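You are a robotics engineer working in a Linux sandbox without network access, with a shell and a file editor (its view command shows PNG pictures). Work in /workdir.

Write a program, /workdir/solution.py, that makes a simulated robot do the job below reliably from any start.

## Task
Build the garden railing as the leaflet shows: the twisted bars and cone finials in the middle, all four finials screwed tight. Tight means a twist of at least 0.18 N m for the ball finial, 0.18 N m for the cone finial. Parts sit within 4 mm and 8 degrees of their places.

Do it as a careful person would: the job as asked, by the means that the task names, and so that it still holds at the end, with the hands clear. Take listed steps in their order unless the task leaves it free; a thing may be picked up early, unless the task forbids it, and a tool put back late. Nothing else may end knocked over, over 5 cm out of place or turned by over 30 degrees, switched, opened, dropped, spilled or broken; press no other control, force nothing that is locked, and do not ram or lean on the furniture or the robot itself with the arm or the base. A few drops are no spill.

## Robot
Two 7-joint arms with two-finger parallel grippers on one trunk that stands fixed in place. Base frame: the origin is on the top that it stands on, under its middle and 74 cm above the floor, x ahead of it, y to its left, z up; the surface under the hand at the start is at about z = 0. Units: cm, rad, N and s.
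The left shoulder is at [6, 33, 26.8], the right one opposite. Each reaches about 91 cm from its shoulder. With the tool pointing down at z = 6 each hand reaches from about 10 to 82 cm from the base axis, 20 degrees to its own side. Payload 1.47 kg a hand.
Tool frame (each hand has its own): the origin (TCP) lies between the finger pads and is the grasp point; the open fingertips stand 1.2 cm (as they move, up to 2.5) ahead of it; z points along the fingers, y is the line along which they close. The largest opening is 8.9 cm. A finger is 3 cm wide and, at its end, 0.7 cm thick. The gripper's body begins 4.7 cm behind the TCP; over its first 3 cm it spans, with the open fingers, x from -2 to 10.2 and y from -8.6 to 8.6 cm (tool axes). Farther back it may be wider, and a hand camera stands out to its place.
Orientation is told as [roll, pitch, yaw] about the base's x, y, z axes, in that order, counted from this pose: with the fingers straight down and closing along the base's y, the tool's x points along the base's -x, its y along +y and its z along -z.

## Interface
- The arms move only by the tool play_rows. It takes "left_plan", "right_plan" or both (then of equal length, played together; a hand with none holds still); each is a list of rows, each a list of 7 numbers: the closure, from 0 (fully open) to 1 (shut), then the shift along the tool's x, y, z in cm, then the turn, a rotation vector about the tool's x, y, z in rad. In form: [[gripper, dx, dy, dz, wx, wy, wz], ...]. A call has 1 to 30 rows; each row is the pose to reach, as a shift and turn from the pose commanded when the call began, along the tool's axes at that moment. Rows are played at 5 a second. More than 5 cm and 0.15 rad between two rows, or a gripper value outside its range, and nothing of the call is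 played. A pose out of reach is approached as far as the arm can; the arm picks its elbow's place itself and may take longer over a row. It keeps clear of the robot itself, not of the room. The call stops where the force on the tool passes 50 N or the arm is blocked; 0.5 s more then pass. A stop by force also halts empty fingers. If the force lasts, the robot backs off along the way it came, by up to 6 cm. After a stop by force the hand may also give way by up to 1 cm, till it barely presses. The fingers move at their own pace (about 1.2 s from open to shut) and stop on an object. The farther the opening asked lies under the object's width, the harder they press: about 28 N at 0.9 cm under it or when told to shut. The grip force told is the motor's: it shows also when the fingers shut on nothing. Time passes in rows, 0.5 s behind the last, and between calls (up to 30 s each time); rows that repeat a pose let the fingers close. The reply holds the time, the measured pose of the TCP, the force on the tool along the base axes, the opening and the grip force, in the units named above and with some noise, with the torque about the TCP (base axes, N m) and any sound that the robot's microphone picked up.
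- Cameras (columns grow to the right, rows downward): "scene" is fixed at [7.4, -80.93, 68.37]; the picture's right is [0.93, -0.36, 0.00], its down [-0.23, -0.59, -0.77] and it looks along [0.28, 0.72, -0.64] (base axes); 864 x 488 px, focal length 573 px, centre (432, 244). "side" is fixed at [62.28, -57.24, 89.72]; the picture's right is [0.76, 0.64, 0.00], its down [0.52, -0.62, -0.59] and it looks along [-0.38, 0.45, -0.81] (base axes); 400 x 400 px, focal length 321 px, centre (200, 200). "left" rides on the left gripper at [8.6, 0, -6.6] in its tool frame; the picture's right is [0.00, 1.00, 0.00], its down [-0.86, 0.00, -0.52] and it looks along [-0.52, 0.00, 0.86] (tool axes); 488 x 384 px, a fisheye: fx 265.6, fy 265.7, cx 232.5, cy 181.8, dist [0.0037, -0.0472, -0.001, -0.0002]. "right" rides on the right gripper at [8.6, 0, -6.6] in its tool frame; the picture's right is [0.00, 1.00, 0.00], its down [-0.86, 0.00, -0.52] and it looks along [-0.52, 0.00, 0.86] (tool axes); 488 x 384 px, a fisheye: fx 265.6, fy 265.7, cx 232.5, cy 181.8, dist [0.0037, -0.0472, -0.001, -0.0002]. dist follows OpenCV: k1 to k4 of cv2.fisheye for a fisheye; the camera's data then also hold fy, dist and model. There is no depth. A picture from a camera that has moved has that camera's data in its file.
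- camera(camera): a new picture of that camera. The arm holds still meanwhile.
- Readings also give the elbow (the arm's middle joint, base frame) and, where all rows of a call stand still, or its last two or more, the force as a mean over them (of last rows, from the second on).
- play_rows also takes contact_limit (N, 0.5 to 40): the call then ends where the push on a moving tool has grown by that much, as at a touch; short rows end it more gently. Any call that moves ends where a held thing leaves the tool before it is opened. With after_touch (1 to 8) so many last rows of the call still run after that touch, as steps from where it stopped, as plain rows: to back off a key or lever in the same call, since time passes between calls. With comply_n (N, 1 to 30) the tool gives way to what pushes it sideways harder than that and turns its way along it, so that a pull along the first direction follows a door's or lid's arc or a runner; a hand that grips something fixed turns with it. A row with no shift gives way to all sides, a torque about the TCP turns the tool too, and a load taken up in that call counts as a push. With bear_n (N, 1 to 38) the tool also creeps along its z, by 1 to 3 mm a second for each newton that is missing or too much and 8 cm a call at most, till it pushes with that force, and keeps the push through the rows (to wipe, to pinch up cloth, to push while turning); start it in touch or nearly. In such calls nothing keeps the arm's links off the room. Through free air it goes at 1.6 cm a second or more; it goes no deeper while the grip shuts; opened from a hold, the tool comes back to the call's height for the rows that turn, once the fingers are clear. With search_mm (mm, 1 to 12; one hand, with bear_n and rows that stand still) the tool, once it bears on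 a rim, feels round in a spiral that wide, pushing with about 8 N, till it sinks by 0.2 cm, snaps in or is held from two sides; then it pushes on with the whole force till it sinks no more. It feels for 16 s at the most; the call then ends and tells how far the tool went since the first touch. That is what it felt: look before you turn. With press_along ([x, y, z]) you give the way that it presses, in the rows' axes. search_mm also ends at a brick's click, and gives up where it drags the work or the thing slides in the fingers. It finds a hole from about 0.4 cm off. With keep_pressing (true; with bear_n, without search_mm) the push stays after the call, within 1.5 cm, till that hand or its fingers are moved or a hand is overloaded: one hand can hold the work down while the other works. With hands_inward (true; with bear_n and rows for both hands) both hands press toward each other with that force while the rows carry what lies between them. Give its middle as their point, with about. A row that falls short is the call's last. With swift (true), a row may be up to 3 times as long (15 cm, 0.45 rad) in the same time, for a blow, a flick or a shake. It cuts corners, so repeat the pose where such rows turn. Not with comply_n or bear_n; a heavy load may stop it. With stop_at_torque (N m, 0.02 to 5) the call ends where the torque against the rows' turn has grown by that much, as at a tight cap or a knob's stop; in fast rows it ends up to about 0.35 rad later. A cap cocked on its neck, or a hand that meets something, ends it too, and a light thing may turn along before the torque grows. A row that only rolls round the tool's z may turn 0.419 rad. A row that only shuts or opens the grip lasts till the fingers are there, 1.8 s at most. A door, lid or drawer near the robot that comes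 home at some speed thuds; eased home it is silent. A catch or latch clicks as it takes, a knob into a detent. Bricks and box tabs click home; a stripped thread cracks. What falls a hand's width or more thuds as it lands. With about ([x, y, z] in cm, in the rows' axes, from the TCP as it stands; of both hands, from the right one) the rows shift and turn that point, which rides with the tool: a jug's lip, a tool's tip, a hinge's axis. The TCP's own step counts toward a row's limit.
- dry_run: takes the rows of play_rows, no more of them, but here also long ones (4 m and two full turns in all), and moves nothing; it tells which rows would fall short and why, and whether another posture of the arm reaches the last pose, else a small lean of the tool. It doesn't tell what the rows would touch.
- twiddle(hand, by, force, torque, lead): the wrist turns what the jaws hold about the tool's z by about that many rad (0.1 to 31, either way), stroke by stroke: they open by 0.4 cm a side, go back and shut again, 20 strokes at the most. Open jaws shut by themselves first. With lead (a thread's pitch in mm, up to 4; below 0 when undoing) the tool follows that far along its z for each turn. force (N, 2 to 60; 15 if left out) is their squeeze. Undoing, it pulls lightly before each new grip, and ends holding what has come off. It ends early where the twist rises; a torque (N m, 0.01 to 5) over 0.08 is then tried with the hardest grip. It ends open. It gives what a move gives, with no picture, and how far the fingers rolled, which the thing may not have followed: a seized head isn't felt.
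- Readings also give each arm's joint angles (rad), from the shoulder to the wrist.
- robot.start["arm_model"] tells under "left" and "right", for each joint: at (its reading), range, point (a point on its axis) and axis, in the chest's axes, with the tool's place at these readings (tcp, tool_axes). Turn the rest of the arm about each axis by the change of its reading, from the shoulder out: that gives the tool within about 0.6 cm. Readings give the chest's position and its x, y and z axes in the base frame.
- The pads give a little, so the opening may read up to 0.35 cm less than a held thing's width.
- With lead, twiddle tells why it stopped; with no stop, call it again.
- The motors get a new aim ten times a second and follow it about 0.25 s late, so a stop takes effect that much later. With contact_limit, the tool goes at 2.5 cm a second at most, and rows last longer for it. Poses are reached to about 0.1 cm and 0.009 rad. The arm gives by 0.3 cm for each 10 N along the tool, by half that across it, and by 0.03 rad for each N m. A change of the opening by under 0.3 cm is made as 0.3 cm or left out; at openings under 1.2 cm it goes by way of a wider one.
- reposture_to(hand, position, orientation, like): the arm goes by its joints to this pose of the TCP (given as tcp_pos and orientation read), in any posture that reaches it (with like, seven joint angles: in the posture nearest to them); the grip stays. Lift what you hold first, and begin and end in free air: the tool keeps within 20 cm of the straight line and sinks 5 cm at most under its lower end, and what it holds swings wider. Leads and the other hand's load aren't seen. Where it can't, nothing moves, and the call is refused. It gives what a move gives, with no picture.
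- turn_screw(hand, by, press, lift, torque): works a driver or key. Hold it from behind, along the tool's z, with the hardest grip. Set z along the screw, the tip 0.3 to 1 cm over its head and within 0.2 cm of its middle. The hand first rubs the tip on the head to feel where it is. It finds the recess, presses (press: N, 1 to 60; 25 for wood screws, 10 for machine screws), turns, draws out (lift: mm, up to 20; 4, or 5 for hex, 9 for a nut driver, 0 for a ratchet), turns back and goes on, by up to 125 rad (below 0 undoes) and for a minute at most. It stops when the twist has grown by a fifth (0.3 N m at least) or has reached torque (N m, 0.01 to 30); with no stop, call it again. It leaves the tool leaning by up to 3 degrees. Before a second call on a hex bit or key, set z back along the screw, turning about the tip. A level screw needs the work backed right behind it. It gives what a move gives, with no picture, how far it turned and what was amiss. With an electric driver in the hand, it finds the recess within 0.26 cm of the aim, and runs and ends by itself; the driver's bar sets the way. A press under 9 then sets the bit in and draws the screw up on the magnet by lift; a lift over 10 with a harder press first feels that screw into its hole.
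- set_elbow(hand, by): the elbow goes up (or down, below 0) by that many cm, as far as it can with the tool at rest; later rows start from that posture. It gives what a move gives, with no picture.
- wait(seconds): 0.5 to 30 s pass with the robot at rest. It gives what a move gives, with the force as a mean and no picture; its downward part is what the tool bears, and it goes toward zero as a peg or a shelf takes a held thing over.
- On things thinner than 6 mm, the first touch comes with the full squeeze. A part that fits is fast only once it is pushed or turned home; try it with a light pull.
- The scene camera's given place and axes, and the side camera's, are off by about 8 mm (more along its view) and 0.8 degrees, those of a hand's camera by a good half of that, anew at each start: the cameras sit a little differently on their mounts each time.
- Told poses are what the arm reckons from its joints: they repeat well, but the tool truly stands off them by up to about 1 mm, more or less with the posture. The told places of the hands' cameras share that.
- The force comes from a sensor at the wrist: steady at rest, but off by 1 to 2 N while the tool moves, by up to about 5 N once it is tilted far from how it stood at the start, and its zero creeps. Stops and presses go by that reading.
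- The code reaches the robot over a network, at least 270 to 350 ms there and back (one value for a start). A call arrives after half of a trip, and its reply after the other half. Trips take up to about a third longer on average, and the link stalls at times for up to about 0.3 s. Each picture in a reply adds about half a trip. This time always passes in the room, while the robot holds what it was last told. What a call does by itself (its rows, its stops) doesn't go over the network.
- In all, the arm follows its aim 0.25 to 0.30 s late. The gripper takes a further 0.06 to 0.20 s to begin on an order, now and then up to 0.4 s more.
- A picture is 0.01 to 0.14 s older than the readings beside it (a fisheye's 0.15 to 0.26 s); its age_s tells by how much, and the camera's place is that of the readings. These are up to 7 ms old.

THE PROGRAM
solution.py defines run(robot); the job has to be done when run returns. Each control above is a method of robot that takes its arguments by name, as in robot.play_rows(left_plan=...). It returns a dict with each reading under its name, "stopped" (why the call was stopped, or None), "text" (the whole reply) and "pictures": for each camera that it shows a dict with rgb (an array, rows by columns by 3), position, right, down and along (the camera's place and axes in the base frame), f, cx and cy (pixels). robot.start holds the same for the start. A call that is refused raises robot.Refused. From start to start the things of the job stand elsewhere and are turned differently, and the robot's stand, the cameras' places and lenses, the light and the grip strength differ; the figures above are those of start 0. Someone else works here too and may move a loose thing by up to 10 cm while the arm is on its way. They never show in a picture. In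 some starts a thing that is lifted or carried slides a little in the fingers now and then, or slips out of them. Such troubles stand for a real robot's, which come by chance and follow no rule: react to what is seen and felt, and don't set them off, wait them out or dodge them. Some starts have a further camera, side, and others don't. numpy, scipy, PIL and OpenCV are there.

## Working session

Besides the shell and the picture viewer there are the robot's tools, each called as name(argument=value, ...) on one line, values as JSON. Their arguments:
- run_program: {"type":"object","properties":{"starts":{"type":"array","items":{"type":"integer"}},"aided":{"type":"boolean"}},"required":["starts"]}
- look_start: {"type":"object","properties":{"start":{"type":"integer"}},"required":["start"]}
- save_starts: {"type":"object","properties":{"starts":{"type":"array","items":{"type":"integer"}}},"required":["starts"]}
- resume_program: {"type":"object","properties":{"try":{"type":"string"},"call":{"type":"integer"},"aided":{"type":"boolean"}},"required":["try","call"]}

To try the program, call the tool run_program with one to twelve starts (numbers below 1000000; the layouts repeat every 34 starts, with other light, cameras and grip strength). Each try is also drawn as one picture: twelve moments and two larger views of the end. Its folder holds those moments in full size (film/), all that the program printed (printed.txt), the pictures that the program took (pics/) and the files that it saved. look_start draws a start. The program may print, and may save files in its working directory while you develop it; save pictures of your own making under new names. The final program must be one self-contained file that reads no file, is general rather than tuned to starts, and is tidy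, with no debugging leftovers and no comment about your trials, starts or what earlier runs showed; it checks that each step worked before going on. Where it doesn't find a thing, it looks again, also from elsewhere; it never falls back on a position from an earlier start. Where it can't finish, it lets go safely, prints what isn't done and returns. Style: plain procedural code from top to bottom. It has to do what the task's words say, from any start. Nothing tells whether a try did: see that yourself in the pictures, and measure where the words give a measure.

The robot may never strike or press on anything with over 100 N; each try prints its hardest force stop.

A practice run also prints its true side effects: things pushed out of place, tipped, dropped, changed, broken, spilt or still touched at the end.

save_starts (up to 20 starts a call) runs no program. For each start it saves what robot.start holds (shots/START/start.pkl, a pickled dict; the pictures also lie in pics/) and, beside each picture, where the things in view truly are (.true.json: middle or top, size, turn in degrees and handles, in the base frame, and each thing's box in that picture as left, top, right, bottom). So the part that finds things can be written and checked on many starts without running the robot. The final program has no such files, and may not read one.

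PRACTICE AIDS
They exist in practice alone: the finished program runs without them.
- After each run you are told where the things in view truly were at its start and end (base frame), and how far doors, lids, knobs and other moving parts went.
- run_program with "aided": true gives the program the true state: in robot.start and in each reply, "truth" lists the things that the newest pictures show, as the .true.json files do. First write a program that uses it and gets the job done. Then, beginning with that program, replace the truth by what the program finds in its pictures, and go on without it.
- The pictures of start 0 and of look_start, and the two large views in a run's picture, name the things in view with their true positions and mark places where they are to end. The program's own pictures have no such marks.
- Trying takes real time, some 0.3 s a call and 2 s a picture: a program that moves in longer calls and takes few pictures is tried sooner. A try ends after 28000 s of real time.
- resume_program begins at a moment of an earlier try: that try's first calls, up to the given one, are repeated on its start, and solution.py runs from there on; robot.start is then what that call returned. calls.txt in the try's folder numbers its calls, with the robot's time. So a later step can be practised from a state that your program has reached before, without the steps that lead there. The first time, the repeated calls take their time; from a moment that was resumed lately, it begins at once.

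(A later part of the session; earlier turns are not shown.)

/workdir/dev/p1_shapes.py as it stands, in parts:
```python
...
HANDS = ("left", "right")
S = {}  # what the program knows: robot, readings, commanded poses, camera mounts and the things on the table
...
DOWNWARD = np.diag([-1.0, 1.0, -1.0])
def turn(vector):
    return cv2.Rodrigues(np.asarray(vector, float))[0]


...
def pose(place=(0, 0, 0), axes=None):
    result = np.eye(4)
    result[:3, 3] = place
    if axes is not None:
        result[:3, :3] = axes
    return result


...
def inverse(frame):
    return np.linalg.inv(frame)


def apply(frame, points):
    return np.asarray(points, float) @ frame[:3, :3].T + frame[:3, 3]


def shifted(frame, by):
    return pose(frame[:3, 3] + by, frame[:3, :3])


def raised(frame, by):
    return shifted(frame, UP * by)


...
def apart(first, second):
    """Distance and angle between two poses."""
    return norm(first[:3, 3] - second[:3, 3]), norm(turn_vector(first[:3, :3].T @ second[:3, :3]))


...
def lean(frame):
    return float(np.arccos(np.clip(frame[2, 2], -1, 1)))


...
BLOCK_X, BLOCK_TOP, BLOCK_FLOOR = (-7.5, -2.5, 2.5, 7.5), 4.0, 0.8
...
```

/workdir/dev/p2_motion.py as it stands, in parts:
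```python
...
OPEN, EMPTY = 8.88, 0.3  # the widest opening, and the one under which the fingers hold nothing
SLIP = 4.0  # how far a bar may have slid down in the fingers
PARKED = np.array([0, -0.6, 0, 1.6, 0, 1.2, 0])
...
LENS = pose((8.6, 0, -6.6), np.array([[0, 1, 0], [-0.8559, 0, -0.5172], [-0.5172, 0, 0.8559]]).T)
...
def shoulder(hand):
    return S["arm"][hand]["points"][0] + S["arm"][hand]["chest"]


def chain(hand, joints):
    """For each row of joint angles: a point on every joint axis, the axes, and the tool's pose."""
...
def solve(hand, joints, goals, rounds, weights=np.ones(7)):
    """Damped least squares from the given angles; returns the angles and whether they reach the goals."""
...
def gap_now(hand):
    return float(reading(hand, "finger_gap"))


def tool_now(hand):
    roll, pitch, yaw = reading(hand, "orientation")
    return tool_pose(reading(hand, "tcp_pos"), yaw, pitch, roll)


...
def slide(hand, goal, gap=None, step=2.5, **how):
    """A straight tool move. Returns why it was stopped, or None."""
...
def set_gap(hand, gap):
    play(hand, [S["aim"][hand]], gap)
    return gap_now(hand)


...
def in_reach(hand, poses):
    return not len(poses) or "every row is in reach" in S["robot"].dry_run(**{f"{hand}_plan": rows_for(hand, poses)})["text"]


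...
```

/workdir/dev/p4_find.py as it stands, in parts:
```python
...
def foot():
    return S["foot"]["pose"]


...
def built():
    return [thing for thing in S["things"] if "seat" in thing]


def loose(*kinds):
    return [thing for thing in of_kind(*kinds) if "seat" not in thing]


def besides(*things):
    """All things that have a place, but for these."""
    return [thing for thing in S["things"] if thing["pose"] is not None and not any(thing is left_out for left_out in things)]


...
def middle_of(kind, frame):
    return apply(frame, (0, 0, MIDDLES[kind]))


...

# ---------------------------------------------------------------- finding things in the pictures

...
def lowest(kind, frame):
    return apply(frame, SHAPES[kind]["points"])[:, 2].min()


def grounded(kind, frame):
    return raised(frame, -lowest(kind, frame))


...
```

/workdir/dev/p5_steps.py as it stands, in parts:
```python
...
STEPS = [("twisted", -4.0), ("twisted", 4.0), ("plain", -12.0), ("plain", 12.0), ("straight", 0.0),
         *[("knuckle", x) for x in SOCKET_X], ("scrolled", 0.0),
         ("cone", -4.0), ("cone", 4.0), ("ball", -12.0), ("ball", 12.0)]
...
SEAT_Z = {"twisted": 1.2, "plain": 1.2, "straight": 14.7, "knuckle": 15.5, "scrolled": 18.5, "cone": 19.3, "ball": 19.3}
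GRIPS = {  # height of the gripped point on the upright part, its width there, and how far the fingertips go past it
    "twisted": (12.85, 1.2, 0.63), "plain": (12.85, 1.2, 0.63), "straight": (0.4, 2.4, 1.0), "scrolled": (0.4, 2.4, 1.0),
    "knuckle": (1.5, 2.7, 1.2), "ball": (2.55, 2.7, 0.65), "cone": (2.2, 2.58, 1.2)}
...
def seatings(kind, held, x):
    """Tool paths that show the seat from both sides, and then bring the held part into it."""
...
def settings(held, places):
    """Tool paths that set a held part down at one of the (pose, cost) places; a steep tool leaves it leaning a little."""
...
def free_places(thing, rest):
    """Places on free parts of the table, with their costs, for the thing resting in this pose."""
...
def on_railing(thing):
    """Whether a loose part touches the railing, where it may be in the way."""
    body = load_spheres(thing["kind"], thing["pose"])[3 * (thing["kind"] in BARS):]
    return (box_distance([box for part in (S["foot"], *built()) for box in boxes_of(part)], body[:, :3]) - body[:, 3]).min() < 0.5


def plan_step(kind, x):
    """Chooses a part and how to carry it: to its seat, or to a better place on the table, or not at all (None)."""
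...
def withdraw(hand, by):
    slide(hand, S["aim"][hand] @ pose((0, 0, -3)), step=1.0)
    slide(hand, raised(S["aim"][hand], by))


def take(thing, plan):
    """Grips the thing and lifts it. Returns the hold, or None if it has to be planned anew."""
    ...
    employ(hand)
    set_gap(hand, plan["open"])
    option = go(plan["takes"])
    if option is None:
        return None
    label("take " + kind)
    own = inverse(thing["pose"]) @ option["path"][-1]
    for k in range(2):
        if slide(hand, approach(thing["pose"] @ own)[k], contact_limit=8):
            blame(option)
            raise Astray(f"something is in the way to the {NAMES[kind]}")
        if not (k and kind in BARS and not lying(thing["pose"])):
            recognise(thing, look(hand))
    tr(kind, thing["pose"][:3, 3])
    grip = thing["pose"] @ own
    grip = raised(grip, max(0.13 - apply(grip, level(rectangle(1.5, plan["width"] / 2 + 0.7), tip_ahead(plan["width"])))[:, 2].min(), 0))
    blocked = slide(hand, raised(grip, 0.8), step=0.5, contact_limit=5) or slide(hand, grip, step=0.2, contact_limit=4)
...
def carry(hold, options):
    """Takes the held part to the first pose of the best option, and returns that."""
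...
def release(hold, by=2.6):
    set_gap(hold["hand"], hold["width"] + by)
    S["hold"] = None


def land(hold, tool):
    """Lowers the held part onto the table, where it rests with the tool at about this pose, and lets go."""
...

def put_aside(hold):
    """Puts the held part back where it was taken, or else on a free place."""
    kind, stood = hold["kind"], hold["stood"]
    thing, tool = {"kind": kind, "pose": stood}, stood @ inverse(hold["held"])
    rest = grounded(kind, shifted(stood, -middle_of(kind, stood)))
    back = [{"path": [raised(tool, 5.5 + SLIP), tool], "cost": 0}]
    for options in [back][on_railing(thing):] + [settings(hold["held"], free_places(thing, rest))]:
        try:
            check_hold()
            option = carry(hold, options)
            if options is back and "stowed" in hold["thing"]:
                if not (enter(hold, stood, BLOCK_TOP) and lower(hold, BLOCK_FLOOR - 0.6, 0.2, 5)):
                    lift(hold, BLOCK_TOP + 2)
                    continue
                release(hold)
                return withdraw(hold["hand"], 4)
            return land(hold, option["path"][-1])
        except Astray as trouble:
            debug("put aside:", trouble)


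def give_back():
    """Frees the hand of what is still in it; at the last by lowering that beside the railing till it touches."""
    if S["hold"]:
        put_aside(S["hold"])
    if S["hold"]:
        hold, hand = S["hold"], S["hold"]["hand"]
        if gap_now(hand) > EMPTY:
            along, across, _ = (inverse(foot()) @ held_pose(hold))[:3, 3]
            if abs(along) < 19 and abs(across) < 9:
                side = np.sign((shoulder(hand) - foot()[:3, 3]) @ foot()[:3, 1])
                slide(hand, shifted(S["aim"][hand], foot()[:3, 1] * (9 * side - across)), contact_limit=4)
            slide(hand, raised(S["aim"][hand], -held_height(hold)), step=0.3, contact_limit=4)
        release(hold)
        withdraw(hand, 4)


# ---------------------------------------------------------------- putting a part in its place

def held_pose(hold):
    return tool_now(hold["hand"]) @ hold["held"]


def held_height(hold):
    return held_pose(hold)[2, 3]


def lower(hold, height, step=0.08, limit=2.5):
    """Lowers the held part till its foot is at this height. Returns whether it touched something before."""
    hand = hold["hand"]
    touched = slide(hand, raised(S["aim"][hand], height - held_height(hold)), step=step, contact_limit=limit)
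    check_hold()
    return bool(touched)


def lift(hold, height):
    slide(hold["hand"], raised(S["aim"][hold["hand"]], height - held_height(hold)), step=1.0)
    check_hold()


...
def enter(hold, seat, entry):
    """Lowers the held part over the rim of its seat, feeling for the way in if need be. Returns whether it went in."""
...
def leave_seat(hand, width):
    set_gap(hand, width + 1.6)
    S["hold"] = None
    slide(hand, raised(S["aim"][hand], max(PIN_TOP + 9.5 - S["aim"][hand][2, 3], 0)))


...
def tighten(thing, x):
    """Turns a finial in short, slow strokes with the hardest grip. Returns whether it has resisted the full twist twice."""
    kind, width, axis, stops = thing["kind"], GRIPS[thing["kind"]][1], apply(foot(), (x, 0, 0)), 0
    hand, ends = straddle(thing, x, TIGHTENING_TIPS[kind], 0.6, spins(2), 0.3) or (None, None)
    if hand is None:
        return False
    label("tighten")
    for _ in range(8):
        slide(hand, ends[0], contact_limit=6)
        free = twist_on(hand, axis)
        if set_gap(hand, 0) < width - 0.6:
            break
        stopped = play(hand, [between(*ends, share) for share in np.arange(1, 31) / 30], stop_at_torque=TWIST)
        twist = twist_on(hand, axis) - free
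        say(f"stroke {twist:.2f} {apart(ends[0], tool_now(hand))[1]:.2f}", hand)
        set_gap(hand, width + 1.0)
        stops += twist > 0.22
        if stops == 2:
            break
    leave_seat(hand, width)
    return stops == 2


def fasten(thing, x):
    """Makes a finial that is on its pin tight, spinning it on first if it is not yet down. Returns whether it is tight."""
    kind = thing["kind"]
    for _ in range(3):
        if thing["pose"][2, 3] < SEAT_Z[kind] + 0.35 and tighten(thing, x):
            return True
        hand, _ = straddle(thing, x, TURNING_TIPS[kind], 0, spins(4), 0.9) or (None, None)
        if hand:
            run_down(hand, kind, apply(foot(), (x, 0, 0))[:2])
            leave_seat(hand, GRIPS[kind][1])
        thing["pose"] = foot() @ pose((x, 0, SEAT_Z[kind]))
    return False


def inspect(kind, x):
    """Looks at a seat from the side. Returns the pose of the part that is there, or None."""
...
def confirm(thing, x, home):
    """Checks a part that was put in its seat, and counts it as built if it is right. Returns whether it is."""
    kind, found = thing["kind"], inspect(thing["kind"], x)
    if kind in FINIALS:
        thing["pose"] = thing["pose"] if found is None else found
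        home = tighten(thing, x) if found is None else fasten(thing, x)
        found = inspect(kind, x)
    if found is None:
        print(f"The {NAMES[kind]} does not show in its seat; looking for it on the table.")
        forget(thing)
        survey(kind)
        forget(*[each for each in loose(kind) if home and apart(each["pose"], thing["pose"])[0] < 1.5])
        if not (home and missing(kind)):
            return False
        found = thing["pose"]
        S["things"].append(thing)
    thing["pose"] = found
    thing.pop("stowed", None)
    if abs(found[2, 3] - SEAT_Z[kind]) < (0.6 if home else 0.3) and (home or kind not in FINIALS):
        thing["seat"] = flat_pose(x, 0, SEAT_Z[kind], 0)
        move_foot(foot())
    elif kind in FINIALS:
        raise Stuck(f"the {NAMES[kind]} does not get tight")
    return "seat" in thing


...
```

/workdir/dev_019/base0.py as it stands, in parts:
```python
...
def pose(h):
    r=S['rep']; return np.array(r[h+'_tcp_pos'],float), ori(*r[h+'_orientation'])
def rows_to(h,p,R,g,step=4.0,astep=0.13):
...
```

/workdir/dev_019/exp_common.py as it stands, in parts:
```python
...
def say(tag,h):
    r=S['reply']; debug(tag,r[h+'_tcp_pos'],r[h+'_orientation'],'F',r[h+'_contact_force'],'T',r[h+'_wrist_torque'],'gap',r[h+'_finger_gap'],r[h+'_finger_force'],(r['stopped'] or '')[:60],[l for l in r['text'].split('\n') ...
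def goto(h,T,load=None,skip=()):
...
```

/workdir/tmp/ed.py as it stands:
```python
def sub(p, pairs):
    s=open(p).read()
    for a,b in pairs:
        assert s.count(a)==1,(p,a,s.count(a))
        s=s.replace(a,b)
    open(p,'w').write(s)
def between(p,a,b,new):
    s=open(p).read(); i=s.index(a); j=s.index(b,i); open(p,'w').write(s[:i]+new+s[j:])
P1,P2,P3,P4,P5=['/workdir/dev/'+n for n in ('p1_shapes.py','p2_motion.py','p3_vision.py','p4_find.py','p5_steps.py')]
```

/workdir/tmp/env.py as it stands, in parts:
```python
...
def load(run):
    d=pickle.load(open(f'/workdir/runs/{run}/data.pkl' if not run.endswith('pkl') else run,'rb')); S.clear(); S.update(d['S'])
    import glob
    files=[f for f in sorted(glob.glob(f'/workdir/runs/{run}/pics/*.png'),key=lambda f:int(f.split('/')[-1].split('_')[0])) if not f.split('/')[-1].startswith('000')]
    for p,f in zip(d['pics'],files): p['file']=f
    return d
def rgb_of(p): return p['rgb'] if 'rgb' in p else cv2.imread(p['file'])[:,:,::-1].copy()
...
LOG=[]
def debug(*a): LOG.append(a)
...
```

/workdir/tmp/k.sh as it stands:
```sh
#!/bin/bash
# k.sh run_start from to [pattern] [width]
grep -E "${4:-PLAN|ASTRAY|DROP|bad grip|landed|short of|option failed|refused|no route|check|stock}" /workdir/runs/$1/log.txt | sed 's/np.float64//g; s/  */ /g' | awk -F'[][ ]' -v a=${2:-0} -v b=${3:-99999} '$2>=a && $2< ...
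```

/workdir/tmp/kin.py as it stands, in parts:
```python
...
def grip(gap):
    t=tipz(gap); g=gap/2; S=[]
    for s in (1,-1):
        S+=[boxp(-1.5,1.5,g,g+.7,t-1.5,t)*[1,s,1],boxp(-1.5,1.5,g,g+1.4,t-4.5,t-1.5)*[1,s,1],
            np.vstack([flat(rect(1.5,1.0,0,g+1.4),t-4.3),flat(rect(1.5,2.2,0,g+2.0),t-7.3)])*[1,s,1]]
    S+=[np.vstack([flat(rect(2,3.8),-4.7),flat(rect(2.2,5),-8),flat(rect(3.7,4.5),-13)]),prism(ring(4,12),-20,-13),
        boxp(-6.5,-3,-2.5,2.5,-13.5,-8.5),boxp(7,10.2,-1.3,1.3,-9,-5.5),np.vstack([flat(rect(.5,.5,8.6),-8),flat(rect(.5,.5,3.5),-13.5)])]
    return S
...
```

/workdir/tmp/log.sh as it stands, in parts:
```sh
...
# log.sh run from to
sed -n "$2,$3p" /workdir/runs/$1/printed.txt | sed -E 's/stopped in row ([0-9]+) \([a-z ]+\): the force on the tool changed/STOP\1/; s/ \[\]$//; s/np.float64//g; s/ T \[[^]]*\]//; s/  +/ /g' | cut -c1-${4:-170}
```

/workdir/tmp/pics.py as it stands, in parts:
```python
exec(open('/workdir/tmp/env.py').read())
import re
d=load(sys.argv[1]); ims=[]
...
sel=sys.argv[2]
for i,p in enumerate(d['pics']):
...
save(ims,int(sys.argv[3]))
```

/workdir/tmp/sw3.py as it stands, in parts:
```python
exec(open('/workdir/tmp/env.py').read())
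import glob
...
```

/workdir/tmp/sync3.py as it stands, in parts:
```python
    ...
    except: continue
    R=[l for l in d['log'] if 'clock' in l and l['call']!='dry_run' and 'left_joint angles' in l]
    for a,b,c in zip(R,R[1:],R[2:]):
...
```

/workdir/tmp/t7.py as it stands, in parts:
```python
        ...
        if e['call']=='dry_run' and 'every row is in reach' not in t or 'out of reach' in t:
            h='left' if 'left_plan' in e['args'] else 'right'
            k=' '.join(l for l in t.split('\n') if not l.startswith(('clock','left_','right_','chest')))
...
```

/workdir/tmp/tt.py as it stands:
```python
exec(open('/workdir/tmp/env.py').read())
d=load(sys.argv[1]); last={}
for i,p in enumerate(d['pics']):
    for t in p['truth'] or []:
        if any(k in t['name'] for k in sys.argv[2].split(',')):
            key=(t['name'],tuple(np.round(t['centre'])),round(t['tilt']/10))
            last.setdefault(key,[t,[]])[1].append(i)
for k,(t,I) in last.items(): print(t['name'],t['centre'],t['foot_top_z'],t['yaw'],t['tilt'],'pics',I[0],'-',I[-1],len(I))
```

```bash
cd /workdir; python3 - <<'E'
exec(open('/workdir/tmp/ed.py').read())
between(P5,'def put_aside','# ---------------------------------------------------------------- putting','''def put_aside(hold):
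    """Puts the held part back where it was taken, or else on a free place."""
    kind, stood = hold["kind"], hold["stood"]
    thing, tool = {"kind": kind, "pose": stood}, stood @ inverse(hold["held"])
    back = [] if on_railing(thing) else [{"path": [raised(tool, 5.5 + SLIP), tool], "cost": 0}]
    elsewhere = settings(hold["held"], free_places(thing, grounded(kind, shifted(stood, -middle_of(kind, stood)))))
    for options in (back, elsewhere):
        try:
            option = carry(hold, options)
            if options is elsewhere or "stowed" not in hold["thing"]:
                return land(hold, option["path"][-1])
            if enter(hold, stood, BLOCK_TOP) and lower(hold, BLOCK_FLOOR - 0.6, 0.2, 5):
                release(hold)
                return withdraw(hold["hand"], 4)
            lift(hold, BLOCK_TOP + 2)
        except Astray as trouble:
            debug("put aside:", trouble)


def give_back():
    """Frees the hand of what is still in it; at the last by lowering that beside the railing till it touches."""
    hold = S["hold"]
    if hold is None:
        return
    hand = hold["hand"]
    if gap_now(hand) > EMPTY:
        put_aside(hold)
    if S["hold"] and gap_now(hand) > EMPTY:
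        along, across, _ = (inverse(foot()) @ held_pose(hold))[:3, 3]
        if abs(along) < 19 and abs(across) < 9:
            side = np.sign((shoulder(hand) - foot()[:3, 3]) @ foot()[:3, 1])
            slide(hand, shifted(S["aim"][hand], foot()[:3, 1] * (9 * side - across)), contact_limit=4)
        slide(hand, raised(S["aim"][hand], -held_height(hold)), step=0.3, contact_limit=4)
    if S["hold"]:
        release(hold)
        withdraw(hand, 4)


''')
sub(P5,[('''    """Turns a finial in short, slow strokes with the hardest grip. Returns whether it has resisted the full twist twice."""
    kind, width, axis, stops = thing["kind"], GRIPS[thing["kind"]][1], apply(foot(), (x, 0, 0)), 0
''','''    """Turns a finial in short, slow strokes with the hardest grip.

    Returns whether it has resisted the full twist twice, or None if the fingers find no finial there.
    """
    kind, width, axis, stops = thing["kind"], GRIPS[thing["kind"]][1], apply(foot(), (x, 0, 0)), 0
'''),
('''        if set_gap(hand, 0) < width - 0.6:
            break
''','''        if set_gap(hand, 0) < 1.0:
            leave_seat(hand, width)
            return None
'''),
("        stops += twist > 0.22\n","        stops += twist > 0.22 or \"torque\" in (stopped or \"\") or \"twist\" in (stopped or \"\")\n"),
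('''    """Makes a finial that is on its pin tight, spinning it on first if it is not yet down. Returns whether it is tight."""
    kind = thing["kind"]
    for _ in range(3):
        if thing["pose"][2, 3] < SEAT_Z[kind] + 0.35 and tighten(thing, x):
            return True
''','''    """Makes a finial tight, spinning it farther on as long as it is not down. Returns the same as tighten."""
    kind = thing["kind"]
    for _ in range(3):
        tight = thing["pose"][2, 3] < SEAT_Z[kind] + 0.35 and tighten(thing, x)
        if tight or tight is None:
            return tight
'''),
('''        home = tighten(thing, x) if found is None else fasten(thing, x)
        found = inspect(kind, x)
''','''        home = tighten(thing, x) if found is None else fasten(thing, x)
        found = None if home is None else inspect(kind, x)
'''),
])
E
cat > tmp/mock.py <<'E'
exec(open('/workdir/tmp/env.py').read())
class Mock:
    class Refused(Exception): pass
    def __init__(s,d):
        s.q={h:PARKED.astype(float).copy() for h in HANDS}; s.gap={h:OPEN for h in HANDS}; s.t=0; s.width=0; s.floor=lambda h,tool:False; s.d=d; s.calls=[]
        s.cmd={h:chain(h,s.q[h][None])[2][0] for h in HANDS}; s.torque=False
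    def reply(s,stopped=None,**k):
        s.t+=1; r={'clock':s.t,'stopped':stopped,'text':'every row is in reach','pictures':{}}
        for h in HANDS:
            T=chain(h,s.q[h][None])[2][0]
            r.update({h+'_tcp_pos':T[:3,3].round(2).tolist(),h+'_orientation':Rotation.from_matrix(T[:3,:3]@DOWNWARD).as_euler('xyz').round(3).tolist(),h+'_joint angles':s.q[h].tolist(),
              h+'_finger_gap':s.gap[h],h+'_contact_force':[0,0,0],h+'_wrist_torque':[0,0,.3*bool(stopped and 'torque' in stopped)]})
        return r|k
    def play_rows(s,**k):
        h='left' if 'left_plan' in k else 'right'; rows=k[h+'_plan']; assert 1<=len(rows)<=30; base=s.cmd[h]; last=np.eye(4); s.calls.append('rows')
        import json; json.dumps(k)
        for r in rows:
            step=pose(r[1:4],turn(r[4:7])); dd,aa=apart(last,step); assert dd<5 and aa<.15,(dd,aa); last=step; assert 0<=r[0]<=1
            s.gap[h]=max(OPEN*(1-r[0]),s.width)
            if 'contact_limit' in k and s.floor(h,base@step) and (base@step)[2,3]<s.cmd[h][2,3]-.01: return s.reply('the force on the tool changed')
            q,ok=solve(h,s.q[h][None],(base@step)[None],8); s.q[h]=q[0]; s.cmd[h]=base@step
        return s.reply('torque' if 'stop_at_torque' in k and s.torque else None)
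    def reposture_to(s,hand,position,orientation,like):
        s.q[hand]=np.array(like); s.cmd[hand]=chain(hand,s.q[hand][None])[2][0]; s.calls.append('swing'); return s.reply()
    def dry_run(s,**k): return s.reply()
    def wait(s,seconds): return s.reply()
    def twiddle(s,**k): s.calls.append('twiddle'); s.torque=True; return s.reply('twist' if s.calls.count('twiddle')%3==0 else None)
    def camera(s,camera):
        p=s.d['pics'][0]; eye=chain(camera,s.q[camera][None])[2][0]@LENS
        return s.reply(pictures={camera:dict({k:p[k] for k in('f','fy','cx','cy','dist')},rgb=rgb_of(p),position=eye[:3,3],right=eye[:3,0],down=eye[:3,1],along=eye[:3,2])})
def mock(run):
    d=load(run); R=Mock(d); S.update(robot=R,reply=R.reply(),failed=[],hold=None,doubts=[],parked=dict.fromkeys(HANDS,True),closure=dict.fromkeys(HANDS,0.)); S['aim']={h:tool_now(h) for h in HANDS}; S['things']=besides(); LOG.clear(); return R
E
cat > tmp/m1.py <<'E'
exec(open('/workdir/tmp/mock.py').read())
import glob
for run in ('019_start239','019_start240','019_start245','019_start246','019_start247','019_start249','016_start201'):
    R=mock(run); out=[]
    for kind,x in STEPS[-4:]:
        have=[t for t in built() if t['kind']==kind and t['seat'][0,3]==x]
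        thing=have[0] if have else {'kind':kind,'pose':foot()@pose((x,0,19.3))}
        if not have: S['things'].append(thing)
        R.width=GRIPS[kind][1]; R.torque=False; t0=time.time(); R.calls.clear()
        ok=fasten(thing,x); out.append((kind[0],x,ok,S['busy'][0],R.calls.count('swing'),R.calls.count('twiddle'),round(time.time()-t0,1)))
    print(run,out,[l for l in LOG if 'route' in l[0] or 'failed' in l[0]])
E
python3 tmp/m1.py
```

```text
019_start239 [('c', -4.0, np.True_, 'r', 3, 3, 1.3), ('c', 4.0, np.True_, 'r', 3, 3, 1.3), ('b', -12.0, np.True_, 'r', 3, 3, 1.5), ('b', 12.0, np.True_, 'r', 3, 3, 1.5)] []
019_start240 [('c', -4.0, np.True_, 'l', 3, 3, 1.3), ('c', 4.0, False, 'l', 3, 0, 3.3), ('b', -12.0, np.True_, 'l', 3, 3, 1.6), ('b', 12.0, np.True_, 'l', 3, 3, 1.4)] []
019_start245 [('c', -4.0, np.True_, 'r', 3, 3, 1.2), ('c', 4.0, np.True_, 'r', 3, 3, 1.2), ('b', -12.0, np.True_, 'r', 3, 3, 1.3), ('b', 12.0, np.True_, 'r', 3, 3, 1.4)] []
019_start246 [('c', -4.0, np.True_, 'l', 3, 3, 1.3), ('c', 4.0, np.True_, 'l', 3, 3, 1.3), ('b', -12.0, np.True_, 'l', 3, 3, 1.5), ('b', 12.0, np.True_, 'l', 3, 3, 1.6)] []
019_start247 [('c', -4.0, np.True_, 'l', 3, 3, 1.3), ('c', 4.0, np.True_, 'l', 3, 3, 1.2), ('b', -12.0, np.True_, 'l', 3, 3, 1.4), ('b', 12.0, np.True_, 'l', 3, 3, 1.4)] []
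019_start249 [('c', -4.0, np.True_, 'r', 3, 3, 1.2), ('c', 4.0, np.True_, 'r', 3, 3, 1.2), ('b', -12.0, np.True_, 'r', 3, 3, 1.4), ('b', 12.0, np.True_, 'r', 3, 3, 1.4)] []
016_start201 [('c', -4.0, np.True_, 'l', 3, 3, 1.2), ('c', 4.0, np.True_, 'l', 3, 3, 1.2), ('b', -12.0, np.True_, 'l', 3, 3, 1.3), ('b', 12.0, np.True_, 'l', 3, 3, 1.4)] []
```

```bash
cd /workdir; cat > tmp/m2.py <<'E'
exec(open('/workdir/tmp/mock.py').read())
recognise=lambda *a:None
for run in ('019_start242','018_start216'):
  for kind in ('plain','knuckle','straight','scrolled','ball','cone'):
    for mode in ('back','else','none'):
        R=mock(run); t0=time.time()
        if not loose(kind): continue
        x=[x for k,x in STEPS if k==kind][-1]
        thing,plan=plan_step(kind,x)
        if plan is None: print(run,kind,'drag'); break
        _sg=set_gap
        def set_gap(hand,gap):
            R.width=plan['width'] if gap==0 else 0
            return _sg(hand,gap)
        hold=take(thing,plan); set_gap=_sg
        if not hold: print('no hold'); continue
        if 'places' not in hold: carry(hold,seatings(kind,hold['held'],x))
        _on,_fp=on_railing,free_places
        if mode!='back': on_railing=lambda t:True
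        if mode=='none': free_places=lambda *a:[]
        R.floor=lambda h,tool:lowest(kind,tool@hold['held'])<(0.8 if 'stowed' in thing and mode=='back' else 0)
        _rel=release; where=[]
        def release(h,by=2.6): where.append((held_pose(h)[:3,3].round(1),round(lean(held_pose(h)),2))); _rel(h,by)
        LOG.clear(); give_back(); release=_rel; on_railing,free_places=_on,_fp
        print(run[-3:],kind,mode,'rough' in hold,hold['stood'][:3,3].round(1),where,[l for l in LOG if 'aside' in l[0]],round(time.time()-t0))
E
python3 tmp/m2.py 2>&1 | cut -c1-220
```

```text
242 plain back False [43.   0.1  0.8] [(array([43. ,  0.1,  1. ]), 0.01)] [] 1
242 plain else False [43.   0.1  0.8] [(array([46. , 32.6,  0. ]), 0.01)] [('put aside:', Astray('there is no way for the plain bar'))] 1
242 plain none False [43.   0.1  0.8] [(array([14.5, -2.9, -0. ]), 0.0)] [('put aside:', Astray('there is no way for the plain bar')), ('put aside:', Astray('there is no way for the plain bar'))] 1
242 knuckle back False [ 39.1 -11.    0. ] [(array([ 39.1, -11. ,   0. ]), 0.0)] [] 2
242 knuckle else False [ 39.1 -11.    0. ] [(array([ 38. , -11.5,   0. ]), 0.0)] [('put aside:', Astray('there is no way for the knuckle'))] 2
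242 knuckle none False [ 39.1 -11.    0. ] [(array([14.5, -2.9,  0.3]), 0.0)] [('put aside:', Astray('there is no way for the knuckle')), ('put aside:', Astray('there is no way for the knuckle'))] 2
242 straight back False [ 36.7 -36.6   1.4] [(array([ 38. , -63.5,   0. ]), 0.0)] [('put aside:', Astray('there is no way for the straight rail'))] 1
242 straight else False [ 36.7 -36.6   1.4] [(array([ 38. , -63.5,   0. ]), 0.0)] [('put aside:', Astray('there is no way for the straight rail'))] 1
242 straight none False [ 36.7 -36.6   1.4] [(array([14.5, -9.4,  0.3]), 0.0)] [('put aside:', Astray('there is no way for the straight rail')), ('put aside:', Astray('there is no way for the straight rail'))] 1
242 scrolled back False [ 43.  -35.4   1.3] [(array([ 38. , -63.5,   0. ]), 0.0)] [('put aside:', Astray('there is no way for the scrolled rail'))] 1
242 scrolled else False [ 43.  -35.4   1.3] [(array([ 38. , -63.5,   0. ]), 0.0)] [('put aside:', Astray('there is no way for the scrolled rail'))] 1
242 scrolled none False [ 43.  -35.4   1.3] [(array([14.5, -9.4, -0. ]), 0.0)] [('put aside:', Astray('there is no way for the scrolled rail')), ('put aside:', Astray('there is no way for the scrolled rail'))] 1
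242 ball back False [23.6 22.2  0. ] [(array([23.6, 22.2,  0. ]), 0.0)] [] 1
242 ball else False [23.6 22.2  0. ] [(array([34. , 28.5,  0. ]), 0.0)] [('put aside:', Astray('there is no way for the ball finial'))] 1
242 ball none False [23.6 22.2  0. ] [(array([14.5, -2.9,  0.3]), 0.0)] [('put aside:', Astray('there is no way for the ball finial')), ('put aside:', Astray('there is no way for the ball finial'))] 1
242 cone back True [27.  12.5  1.7] [(array([27. , 12.5,  1.7]), 1.76)] [] 14
242 cone else True [27.  12.5  1.7] [(array([48. , 32.7,  1.7]), 1.76)] [('put aside:', Astray('there is no way for the cone finial'))] 14
242 cone none True [27.  12.5  1.7] [(array([27. , 12.5,  1.8]), 1.76)] [('put aside:', Astray('there is no way for the cone finial')), ('put aside:', Astray('there is no way for the cone finial'))] 14
216 plain back False [30.  -2.3  0.6] [(array([18.5, 22.9, -0. ]), 0.0)] [('put aside:', Astray('there is no way for the plain bar')), ('put aside:', Astray('there is no way for the plain bar'))] 2
216 plain else False [30.  -2.3  0.6] [(array([18.5, 22.9, -0. ]), 0.0)] [('put aside:', Astray('there is no way for the plain bar')), ('put aside:', Astray('there is no way for the plain bar'))] 2
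216 plain none False [30.  -2.3  0.6] [(array([18.5, 22.9, -0. ]), 0.0)] [('put aside:', Astray('there is no way for the plain bar')), ('put aside:', Astray('there is no way for the plain bar'))] 1
216 knuckle back False [38.  -1.9  0. ] [(array([38. , -1.9,  0. ]), 0.0)] [] 4
216 knuckle else False [38.  -1.9  0. ] [(array([42. , -2.5,  0. ]), 0.0)] [('put aside:', Astray('there is no way for the knuckle'))] 5
216 knuckle none False [38.  -1.9  0. ] [(array([18. , 18.6,  0. ]), 0.0)] [('put aside:', Astray('there is no way for the knuckle')), ('put aside:', Astray('there is no way for the knuckle'))] 4
216 straight back False [ 46.2 -25.9   1.2] [(array([ 38. , -54.5,   0.1]), 0.03)] [('put aside:', Astray('there is no way for the straight rail'))] 2
216 straight else False [ 46.2 -25.9   1.2] [(array([ 38. , -54.5,   0.1]), 0.03)] [('put aside:', Astray('there is no way for the straight rail'))] 2
216 straight none False [ 46.2 -25.9   1.2] [(array([16.5,  5.6, -0. ]), 0.0)] [('put aside:', Astray('there is no way for the straight rail')), ('put aside:', Astray('there is no way for the straight rail'))] 1
216 scrolled back False [ 50.6 -29.3   1.2] [(array([ 42. , -54.5,   0.1]), 0.06)] [('put aside:', Astray('there is no way for the scrolled rail'))] 2
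216 scrolled else False [ 50.6 -29.3   1.2] [(array([ 42. , -54.5,   0.1]), 0.06)] [('put aside:', Astray('there is no way for the scrolled rail'))] 2
216 scrolled none False [ 50.6 -29.3   1.2] [(array([16.5,  5.6,  0.3]), 0.0)] [('put aside:', Astray('there is no way for the scrolled rail')), ('put aside:', Astray('there is no way for the scrolled rail'))] 1
216 ball back False [33.2 25.1  0. ] [(array([33.2, 25.1,  0. ]), 0.0)] [] 2
216 ball else False [33.2 25.1  0. ] [(array([17.8, 17. ,  0. ]), 0.0)] [('put aside:', Astray('there is no way for the ball finial')), ('put aside:', Astray('there is no way for the ball finial'))] 2
216 ball none False [33.2 25.1  0. ] [(array([17.8, 17. ,  0. ]), 0.0)] [('put aside:', Astray('there is no way for the ball finial')), ('put aside:', Astray('there is no way for the ball finial'))] 2
216 cone back True [24.3 38.5  1.7] [(array([24.3, 38.5,  1.7]), 1.76)] [] 22
216 cone else True [24.3 38.5  1.7] [(array([40. , 48.9,  1.7]), 1.76)] [('put aside:', Astray('there is no way for the cone finial'))] 23
216 cone none True [24.3 38.5  1.7] [(array([24.3, 38.5,  1.8]), 1.76)] [('put aside:', Astray('there is no way for the cone finial')), ('put aside:', Astray('there is no way for the cone finial'))] 22
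```

```bash
cd /workdir; tmp/k.sh 019_start242 0 900 "PLAN|ASTRAY|found|identify|TRUE|short|stock|down|in " 210 | sed -n '1,60p'; python3 tmp/pics.py 019_start242 30,31,32,33,34,35,36,37 4 0.8
```

```text
[41 p8] bar plain -2.5 0.65
[41 p8] bar plain 7.5 0.77
[41 p8] identify [ 43.217 -35.391 1.467] [-0.183 0.983 -0. ] [('sc0.0', 0.79), ('sc0.0', 0.78), ('sc0.0', 0.78), ('sc0.0', 0.78), ('sc0.0', 0.77), ('sc0.0', 0.77)]
[41 p8] identify [ 36.86 -36.408 1.69 ] [ 0.182 -0.983 0. ] [('st0.0', 0.76), ('st0.0', 0.76), ('st0.0', 0.76), ('st0.0', 0.76), ('st0.0', 0.76), ('st0.0', 0.76)]
[41 p8] found scrolled 0.79 [ 43.217 -35.391 1.467] 0.0
[41 p8] found straight 0.76 [ 36.86 -36.408 1.69 ] 0.0
[41 p8] identify [ 29.549 -45.54 1.3 ] [('k0.0', 0.96), ('k0.0', 0.93), ('k1.2', 0.78), ('k1.6', 0.77)]
[41 p8] identify [ 39.139 -10.922 1.3 ] [('k0.0', 0.99), ('k1.2', 0.68), ('k1.2', 0.66), ('k1.6', 0.66)]
[41 p8] identify [ 24.351 -56.238 1.3 ] [('k0.0', 0.91), ('k0.0', 0.87), ('k1.2', 0.8), ('k1.6', 0.78)]
[41 p8] identify [ 9.682 -2.006 1.3 ] [('k0.0', 0.93), ('k1.2', 0.7), ('k1.6', 0.68), ('k1.6', 0.67)]
[41 p8] found knuckle 0.99 [ 39.122 -10.827 1.5 ] 0.0
[41 p8] found knuckle 0.96 [ 29.635 -45.315 1.5 ] 0.0
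[41 p8] found knuckle 0.93 [ 9.746 -1.99 1.5 ] 0.0
[41 p8] found knuckle 0.91 [ 24.465 -55.989 1.5 ] 0.0
[41 p8] identify [23.377 22.278 1.3 ] [('c0.0', 0.76), ('b0.0', 0.75), ('b1.5', 0.56), ('b1.5', 0.48)]
[41 p8] identify [23.088 32.527 1.3 ] [('c1.8', 0.76), ('b1.5', 0.7), ('c1.5', 0.69), ('b1.5', 0.62)]
[41 p8] identify [29.07 11.699 1.3 ] [('c1.8', 0.74), ('c1.5', 0.71), ('b1.5', 0.62), ('c1.8', 0.61)]
[41 p8] identify [21.206 12.987 1.3 ] [('b1.5', 0.74), ('c1.8', 0.63), ('c1.5', 0.63), ('c0.0', 0.61)]
[41 p8] found cone 0.76 [22.98 32.576 1.304] 1.76
[41 p8] found ball 0.75 [23.486 22.056 2. ] 0.0
[41 p8] found ball 0.74 [21.173 12.92 1.32 ] 1.52
[41 p8] found cone 0.74 [28.916 11.69 1.304] 1.76
[118 p21] bar plain -2.5 0.75
[118 p21] bar plain 7.5 0.92
[168 p29] bar plain -2.5 0.74
[168 p29] bar plain 7.5 0.95
[168 p29] identify [ 42.958 -35.415 1.71 ] [-0.181 0.984 -0. ] [('sc0.0', 0.73), ('sc0.0', 0.73), ('sc0.0', 0.73), ('sc0.0', 0.73), ('sc0.0', 0.73), ('sc0.0', 0.72)]
[168 p29] identify [ 36.721 -36.559 1.803] [-0.177 0.984 0. ] [('st0.0', 0.72), ('st0.0', 0.72), ('st0.0', 0.72), ('st0.0', 0.72), ('st0.0', 0.71), ('st0.0', 0.71)]
[168 p29] found scrolled 0.73 [ 42.958 -35.415 1.71 ] 0.0
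[168 p29] found straight 0.72 [ 36.721 -36.559 1.803] 0.0
[168 p29] identify [ 39.122 -10.827 1.3 ] [('k0.0', 0.99), ('k1.2', 0.64), ('k1.6', 0.64), ('k1.6', 0.64)]
[168 p29] identify [ 29.635 -45.315 1.3 ] [('k0.0', 0.98), ('k1.2', 0.67), ('k1.6', 0.66), ('k1.2', 0.66)]
[168 p29] identify [ 9.746 -1.99 1.3 ] [('k0.0', 1.03), ('k1.6', 0.68), ('k1.6', 0.67), ('k1.2', 0.65)]
[168 p29] identify [ 24.465 -55.989 1.3 ] [('k0.0', 0.97), ('k1.2', 0.67), ('k1.6', 0.66), ('k1.2', 0.66)]
[168 p29] found knuckle 1.03 [ 9.833 -1.96 1.5 ] 0.0
[168 p29] found knuckle 0.99 [ 39.06 -10.982 1.5 ] 0.0
[168 p29] found knuckle 0.98 [ 29.564 -45.376 1.5 ] 0.0
[168 p29] found knuckle 0.97 [ 24.432 -56.027 1.5 ] 0.0
[168 p29] identify [22.98 32.576 1.3 ] [('c1.8', 0.81), ('c1.5', 0.76), ('b1.5', 0.7), ('b1.5', 0.6)]
[168 p29] identify [23.486 22.056 1.3 ] [('b0.0', 0.8), ('c0.0', 0.71), ('b1.5', 0.55), ('c1.5', 0.47)]
[168 p29] identify [21.173 12.92 1.3 ] [('b1.5', 0.85), ('c1.5', 0.71), ('c1.8', 0.67), ('b1.5', 0.67)]
[168 p29] identify [28.916 11.69 1.3 ] [('c1.8', 0.76), ('c1.5', 0.69), ('b1.5', 0.64), ('c1.5', 0.59)]
[168 p29] found ball 0.85 [21.216 13.041 1.32 ] 1.52
[168 p29] found cone 0.81 [23.081 32.697 1.304] 1.76
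[168 p29] found ball 0.8 [23.587 22.156 2. ] 0.0
[168 p29] found cone 0.76 [28.94 11.648 1.304] 1.76
[168 p29] stock lea[60.3 -8.8 -0. ] foo[ 23.5 -12. 0. ] twi[41.9 14.9 0.8] pla[42.2 9.9 0.8] twi[42.5 4.9 0.8] pla[42.9 -0.1 0.8] blo[42.4 7.4 0. ] scr[ 43. -35.4 1.3] str[ 36.7 -36.6 1.4] knu[ 9.8 -2. 0. ] knu
[168 p29] PLAN twisted -4.0 left 7.1 0 [41.927 14.881 0.8 ] 0.0
[194 p30] TRUE twisted bar [42.0, 14.9, 10.3] [0.8, 19.8] -86.0 0
[207 p30] ASTRAY the part has left the fingers
[247 p38] in place plain 0.23
[247 p38] in place twisted 0.3
[247 p38] in place plain 0.23
[247 p38] in place scrolled 0.71
[247 p38] in place straight 0.71
[247 p38] in place knuckle 0.81
[247 p38] in place knuckle 0.78
[247 p38] in place knuckle 0.8
[247 p38] in place knuckle 0.78
[247 p38] in place ball 0.69
```

View /workdir/tmp/a.png

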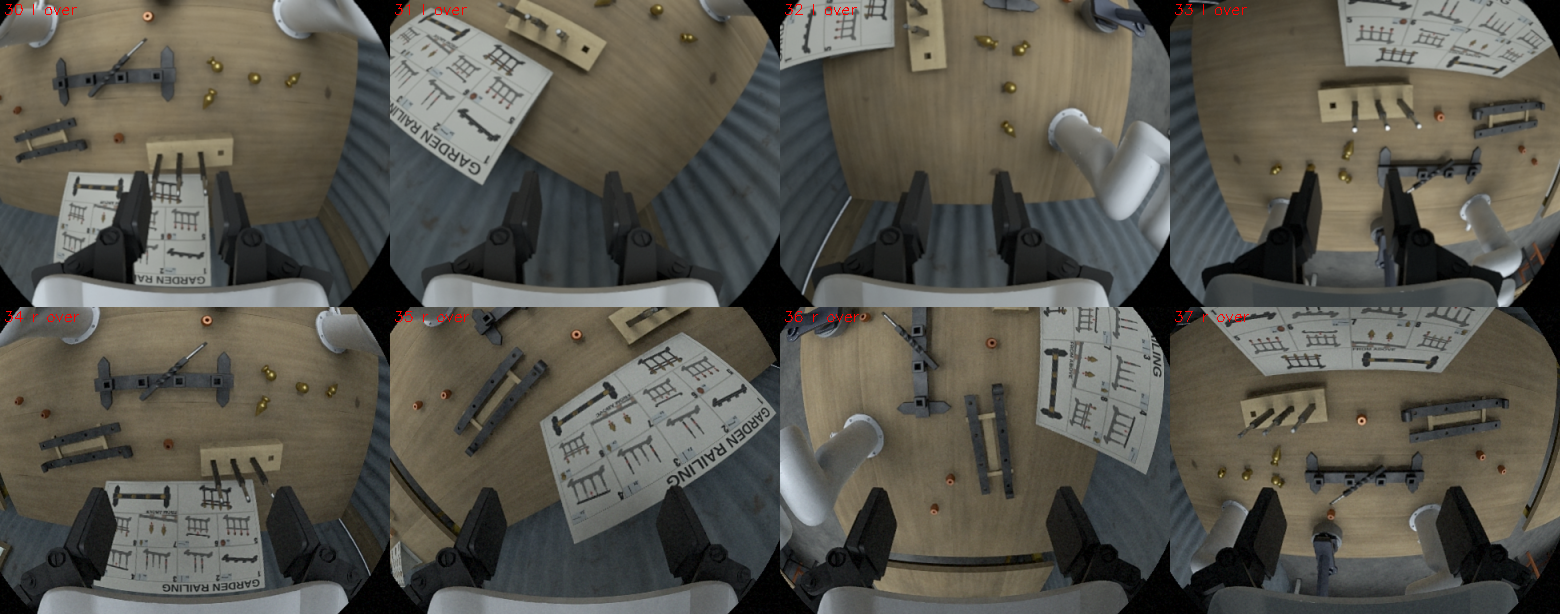

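```bash
cd /workdir; tmp/k.sh 019_start242 240 900 "PLAN|ASTRAY|found|identify|TRUE|short|down|\] in [-0-9]" 210 | head -50; python3 tmp/tt.py 019_start242 twisted foot 2>&1 | head -20
```

```text
[247 p38] identify [48.568 1.867 9.294] [0.098 0.073 0.993] [('tw0.1', 0.47), ('tw0.1', 0.4), ('tw0.1', 0.39), ('tw0.1', 0.35), ('tw0.1', 0.34), ('tw0.1', 0.32)]
[247 p38] identify [46.789 10.693 0.75 ] [ 0.068 -0.998 -0. ] [('tw1.6', 0.64), ('tw1.6', 0.62), ('tw1.6', 0.62), ('tw1.6', 0.61), ('tw1.6', 0.6), ('tw1.6', 0.58)]
[247 p38] identify [21.007 -8.33 7.029] [ 0.241 -0.062 0.969] [('tw0.3', 0.44), ('tw0.3', 0.44), ('tw0.3', 0.41), ('tw0.3', 0.39), ('tw0.3', 0.38), ('tw0.3', 0.36)]
[247 p38] found twisted 0.64 [46.874 9.446 0.75 ] 1.57
[247 p38] TRUE twisted bar [42.6, 4.9, 10.3] [0.8, 19.8] -86.0 0
[266 p40] identify [46.76 9.795 0.75 ] [ 0.067 -0.998 -0. ] [('tw1.6', 0.48), ('tw1.6', 0.48), ('tw1.6', 0.47), ('tw1.6', 0.46), ('tw1.6', 0.46), ('tw1.6', 0.42)]
[266 p40] identify [57.644 11.853 6.759] [-0.08 0.223 0.972] [('tw0.2', 0.23), ('tw0.2', 0.22), ('tw0.2', 0.21), ('tw0.2', 0.2), ('tw0.2', 0.19), ('tw0.2', 0.19)]
[266 p40] identify [47.08 5.901 0.75 ] [-0.073 0.997 0. ] [('tw1.6', 0.49), ('tw1.6', 0.48), ('tw1.6', 0.48), ('tw1.6', 0.48), ('tw1.6', 0.47), ('tw1.6', 0.47)]
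[266 p40] short of ['twisted']
[311 p45] identify [56.903 13.091 13.655] [-0.337 0.316 0.887] [('tw0.5', 0.32), ('tw0.5', 0.28), ('tw0.5', 0.28), ('tw0.4', 0.27), ('tw0.5', 0.23), ('tw0.5', 0.22)]
[311 p45] identify [47.01 6.504 0.75 ] [-0.076 0.997 0. ] [('tw1.6', 0.49), ('tw1.6', 0.48), ('tw1.6', 0.48), ('tw1.6', 0.48), ('tw1.6', 0.47), ('tw1.6', 0.46)]
[311 p45] identify [ 58.354 -30.913 8.262] [0.519 0.029 0.855] [('tw0.5', 0.26), ('tw0.5', 0.26), ('tw0.5', 0.25), ('tw0.5', 0.25), ('tw0.6', 0.24), ('tw0.6', 0.24)]
[311 p45] short of ['twisted']
[370 p50] identify [57.017 14.137 14.481] [-0.34 0.168 0.925] [('tw0.4', 0.27), ('tw0.4', 0.27), ('tw0.4', 0.24), ('tw0.4', 0.23), ('tw0.4', 0.22), ('tw0.4', 0.19)]
[370 p50] identify [47.012 6.586 0.75 ] [-0.075 0.997 -0. ] [('tw1.6', 0.5), ('tw1.6', 0.49), ('tw1.6', 0.48), ('tw1.6', 0.48), ('tw1.6', 0.48), ('tw1.6', 0.47)]
[370 p50] identify [ 58.725 -30.733 9.005] [ 0.537 -0.019 0.844] [('tw0.6', 0.27), ('tw0.6', 0.26), ('tw0.6', 0.26), ('tw0.6', 0.24), ('tw0.6', 0.22), ('tw0.6', 0.22)]
[370 p50] found twisted 0.5 [46.919 7.833 0.75 ] 1.57
[370 p50] TRUE twisted bar [42.6, 4.9, 10.3] [0.8, 19.8] -86.0 0
[391 p51] identify [47.473 4.702 0.75 ] [-0.071 0.998 0. ] [('tw1.6', 0.44), ('tw1.6', 0.43), ('tw1.6', 0.42), ('tw1.6', 0.41), ('tw1.6', 0.41), ('tw1.6', 0.41)]
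[391 p51] identify [59.781 12.582 8.188] [-0.316 0.177 0.932] [('tw0.4', 0.27), ('tw0.4', 0.27), ('tw0.4', 0.25), ('tw0.4', 0.25), ('tw0.4', 0.25), ('tw0.4', 0.23)]
[391 p51] identify [57.388 12.704 7.095] [-0.094 0.194 0.976] [('tw0.2', 0.34), ('tw0.2', 0.31), ('tw0.2', 0.3), ('tw0.2', 0.3), ('tw0.2', 0.29), ('tw0.2', 0.28)]
[391 p51] short of ['twisted']
[457 p56] identify [58.443 12.735 7.84 ] [-0.195 0.153 0.969] [('tw0.3', 0.27), ('tw0.2', 0.26), ('tw0.2', 0.26), ('tw0.2', 0.25), ('tw0.2', 0.25), ('tw0.2', 0.21)]
[457 p56] identify [47.392 6.013 0.75 ] [-0.068 0.998 -0. ] [('tw1.6', 0.45), ('tw1.6', 0.44), ('tw1.6', 0.44), ('tw1.6', 0.44), ('tw1.6', 0.43), ('tw1.6', 0.43)]
[457 p56] identify [56.435 12.952 8.443] [-0.163 0.207 0.965] [('tw0.3', 0.35), ('tw0.3', 0.35), ('tw0.3', 0.29), ('tw0.3', 0.28), ('tw0.3', 0.28), ('tw0.3', 0.27)]
[457 p56] short of ['twisted']
[498 p61] identify [58.874 12.757 6.999] [-0.197 0.134 0.971] [('tw0.2', 0.28), ('tw0.2', 0.24), ('tw0.2', 0.24), ('tw0.3', 0.23), ('tw0.3', 0.22), ('tw0.3', 0.2)]
[498 p61] identify [47.059 10.635 0.75 ] [ 0.066 -0.998 0. ] [('tw1.6', 0.42), ('tw1.6', 0.42), ('tw1.6', 0.41), ('tw1.6', 0.41), ('tw1.6', 0.41), ('tw1.6', 0.41)]
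[498 p61] identify [ 59.245 -30.453 8.594] [0.565 0.006 0.825] [('tw0.6', 0.22), ('tw0.6', 0.22), ('tw0.6', 0.21), ('tw0.6', 0.21), ('tw0.6', 0.21), ('tw0.6', 0.21)]
[498 p61] PLAN twisted -4.0 right 6.9 0 [42.464 4.992 0.8 ] 0.01
[521 p62] TRUE twisted bar [42.6, 4.9, 10.3] [0.8, 19.8] -86.0 0
[573 p66] TRUE twisted bar [21.2, -9.4, 3.3] [2.3, 4.3] 39.0 90
[577 p66] in -0.87 [23.47, -15.84, 18.49] [0.0, 0.019, -3.138] F [-0.5, -0.4, -1.7] gap 1.2
[581 p66] down -0.02 [23.53, -15.86, 15.94] [0.0, 0.019, -3.14] F [-0.4, -0.4, -2.0] gap 1.2
[586 p67] TRUE twisted bar [21.2, -9.4, 3.3] [2.3, 4.3] 39.0 90
[618 p75] identify [48.231 3.49 7.812] [ 0.111 -0.026 0.993] [('tw0.1', 0.42), ('tw0.1', 0.42), ('tw0.1', 0.38), ('tw0.1', 0.31), ('tw0.1', 0.3), ('tw0.1', 0.29)]
[618 p75] identify [46.62 10.769 3.932] [ 0.059 -0.996 -0.06 ] [('tw1.6', 0.45), ('tw1.6', 0.43), ('tw1.6', 0.43), ('tw1.5', 0.42), ('tw1.5', 0.41), ('tw1.6', 0.4)]
[618 p75] identify [20.889 -8.27 6.793] [ 0.226 -0.052 0.973] [('tw0.2', 0.46), ('tw0.2', 0.45), ('tw0.2', 0.45), ('tw0.2', 0.45), ('tw0.3', 0.43), ('tw0.2', 0.38)]
[618 p75] short of ['twisted']
[653 p80] identify [48.293 -0.188 8.165] [0.102 0.251 0.962] [('tw0.3', 0.4), ('tw0.3', 0.36), ('tw0.3', 0.36), ('tw0.3', 0.36), ('tw0.3', 0.35), ('tw0.3', 0.34)]
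[653 p80] identify [48.465 2.398 9.358] [0.065 0.159 0.985] [('tw0.2', 0.35), ('tw0.2', 0.35), ('tw0.2', 0.33), ('tw0.2', 0.33), ('tw0.2', 0.32), ('tw0.2', 0.32)]
[653 p80] identify [20.971 -8.299 7.12 ] [ 0.22 -0.044 0.974] [('tw0.2', 0.47), ('tw0.2', 0.46), ('tw0.2', 0.4), ('tw0.2', 0.4), ('tw0.2', 0.39), ('tw0.2', 0.35)]
[653 p80] short of ['twisted']
[710 p85] PLAN twisted 4.0 left 6.8 0 [41.792 14.997 0.802] 0.04
[719 p86] ASTRAY the twisted bar is not where it was
[753 p94] PLAN twisted 4.0 right 6.8 0 [41.796 14.947 0.801] 0.04
[767 p95] TRUE twisted bar [21.2, -9.4, 3.3] [2.3, 4.3] 39.0 90
[777 p95] ASTRAY the twisted bar cannot be gripped as planned
[810 p103] identify [46.608 10.791 3.686] [ 0.064 -0.996 -0.063] [('tw1.6', 0.54), ('tw1.6', 0.54), ('tw1.6', 0.52), ('tw1.7', 0.51), ('tw1.7', 0.51), ('tw1.8', 0.5)]
[810 p103] identify [20.736 -8.153 6.786] [ 0.194 -0.016 0.981] [('tw0.2', 0.41), ('tw0.2', 0.4), ('tw0.2', 0.38), ('tw0.2', 0.37), ('tw0.2', 0.35), ('tw0.2', 0.33)]
twisted bar [42.0, 14.9, 10.3] [0.8, 19.8] -86.0 0 pics 0 - 29 30
twisted bar [42.7, 4.9, 10.3] [0.8, 19.8] -86.0 0 pics 0 - 61 62
twisted bar [21.2, -9.4, 3.3] [2.3, 4.3] 39.0 90 pics 30 - 189 160
twisted bar [20.8, -19.0, 19.5] [9.9, 29.0] 180.0 1 pics 62 - 62 1
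twisted bar [20.8, -13.0, 19.4] [9.9, 28.9] 180.0 1 pics 63 - 65 2
twisted bar [20.8, -18.9, 19.4] [9.8, 28.9] -180.0 1 pics 64 - 64 1
twisted bar [23.5, -16.0, 10.7] [1.2, 20.2] 180.0 0 pics 66 - 270 205
twisted bar [34.2, -10.9, 19.6] [11.3, 28.0] -179.0 33 pics 190 - 190 1
twisted bar [34.2, -4.9, 19.6] [11.3, 28.0] -179.0 33 pics 191 - 191 1
twisted bar [31.6, -10.9, 19.5] [10.8, 28.3] -179.0 28 pics 192 - 192 1
twisted bar [31.6, -5.0, 19.5] [10.8, 28.2] -179.0 28 pics 193 - 193 1
twisted bar [19.1, -7.8, 4.0] [-0.2, 8.2] -75.0 69 pics 194 - 270 77
```

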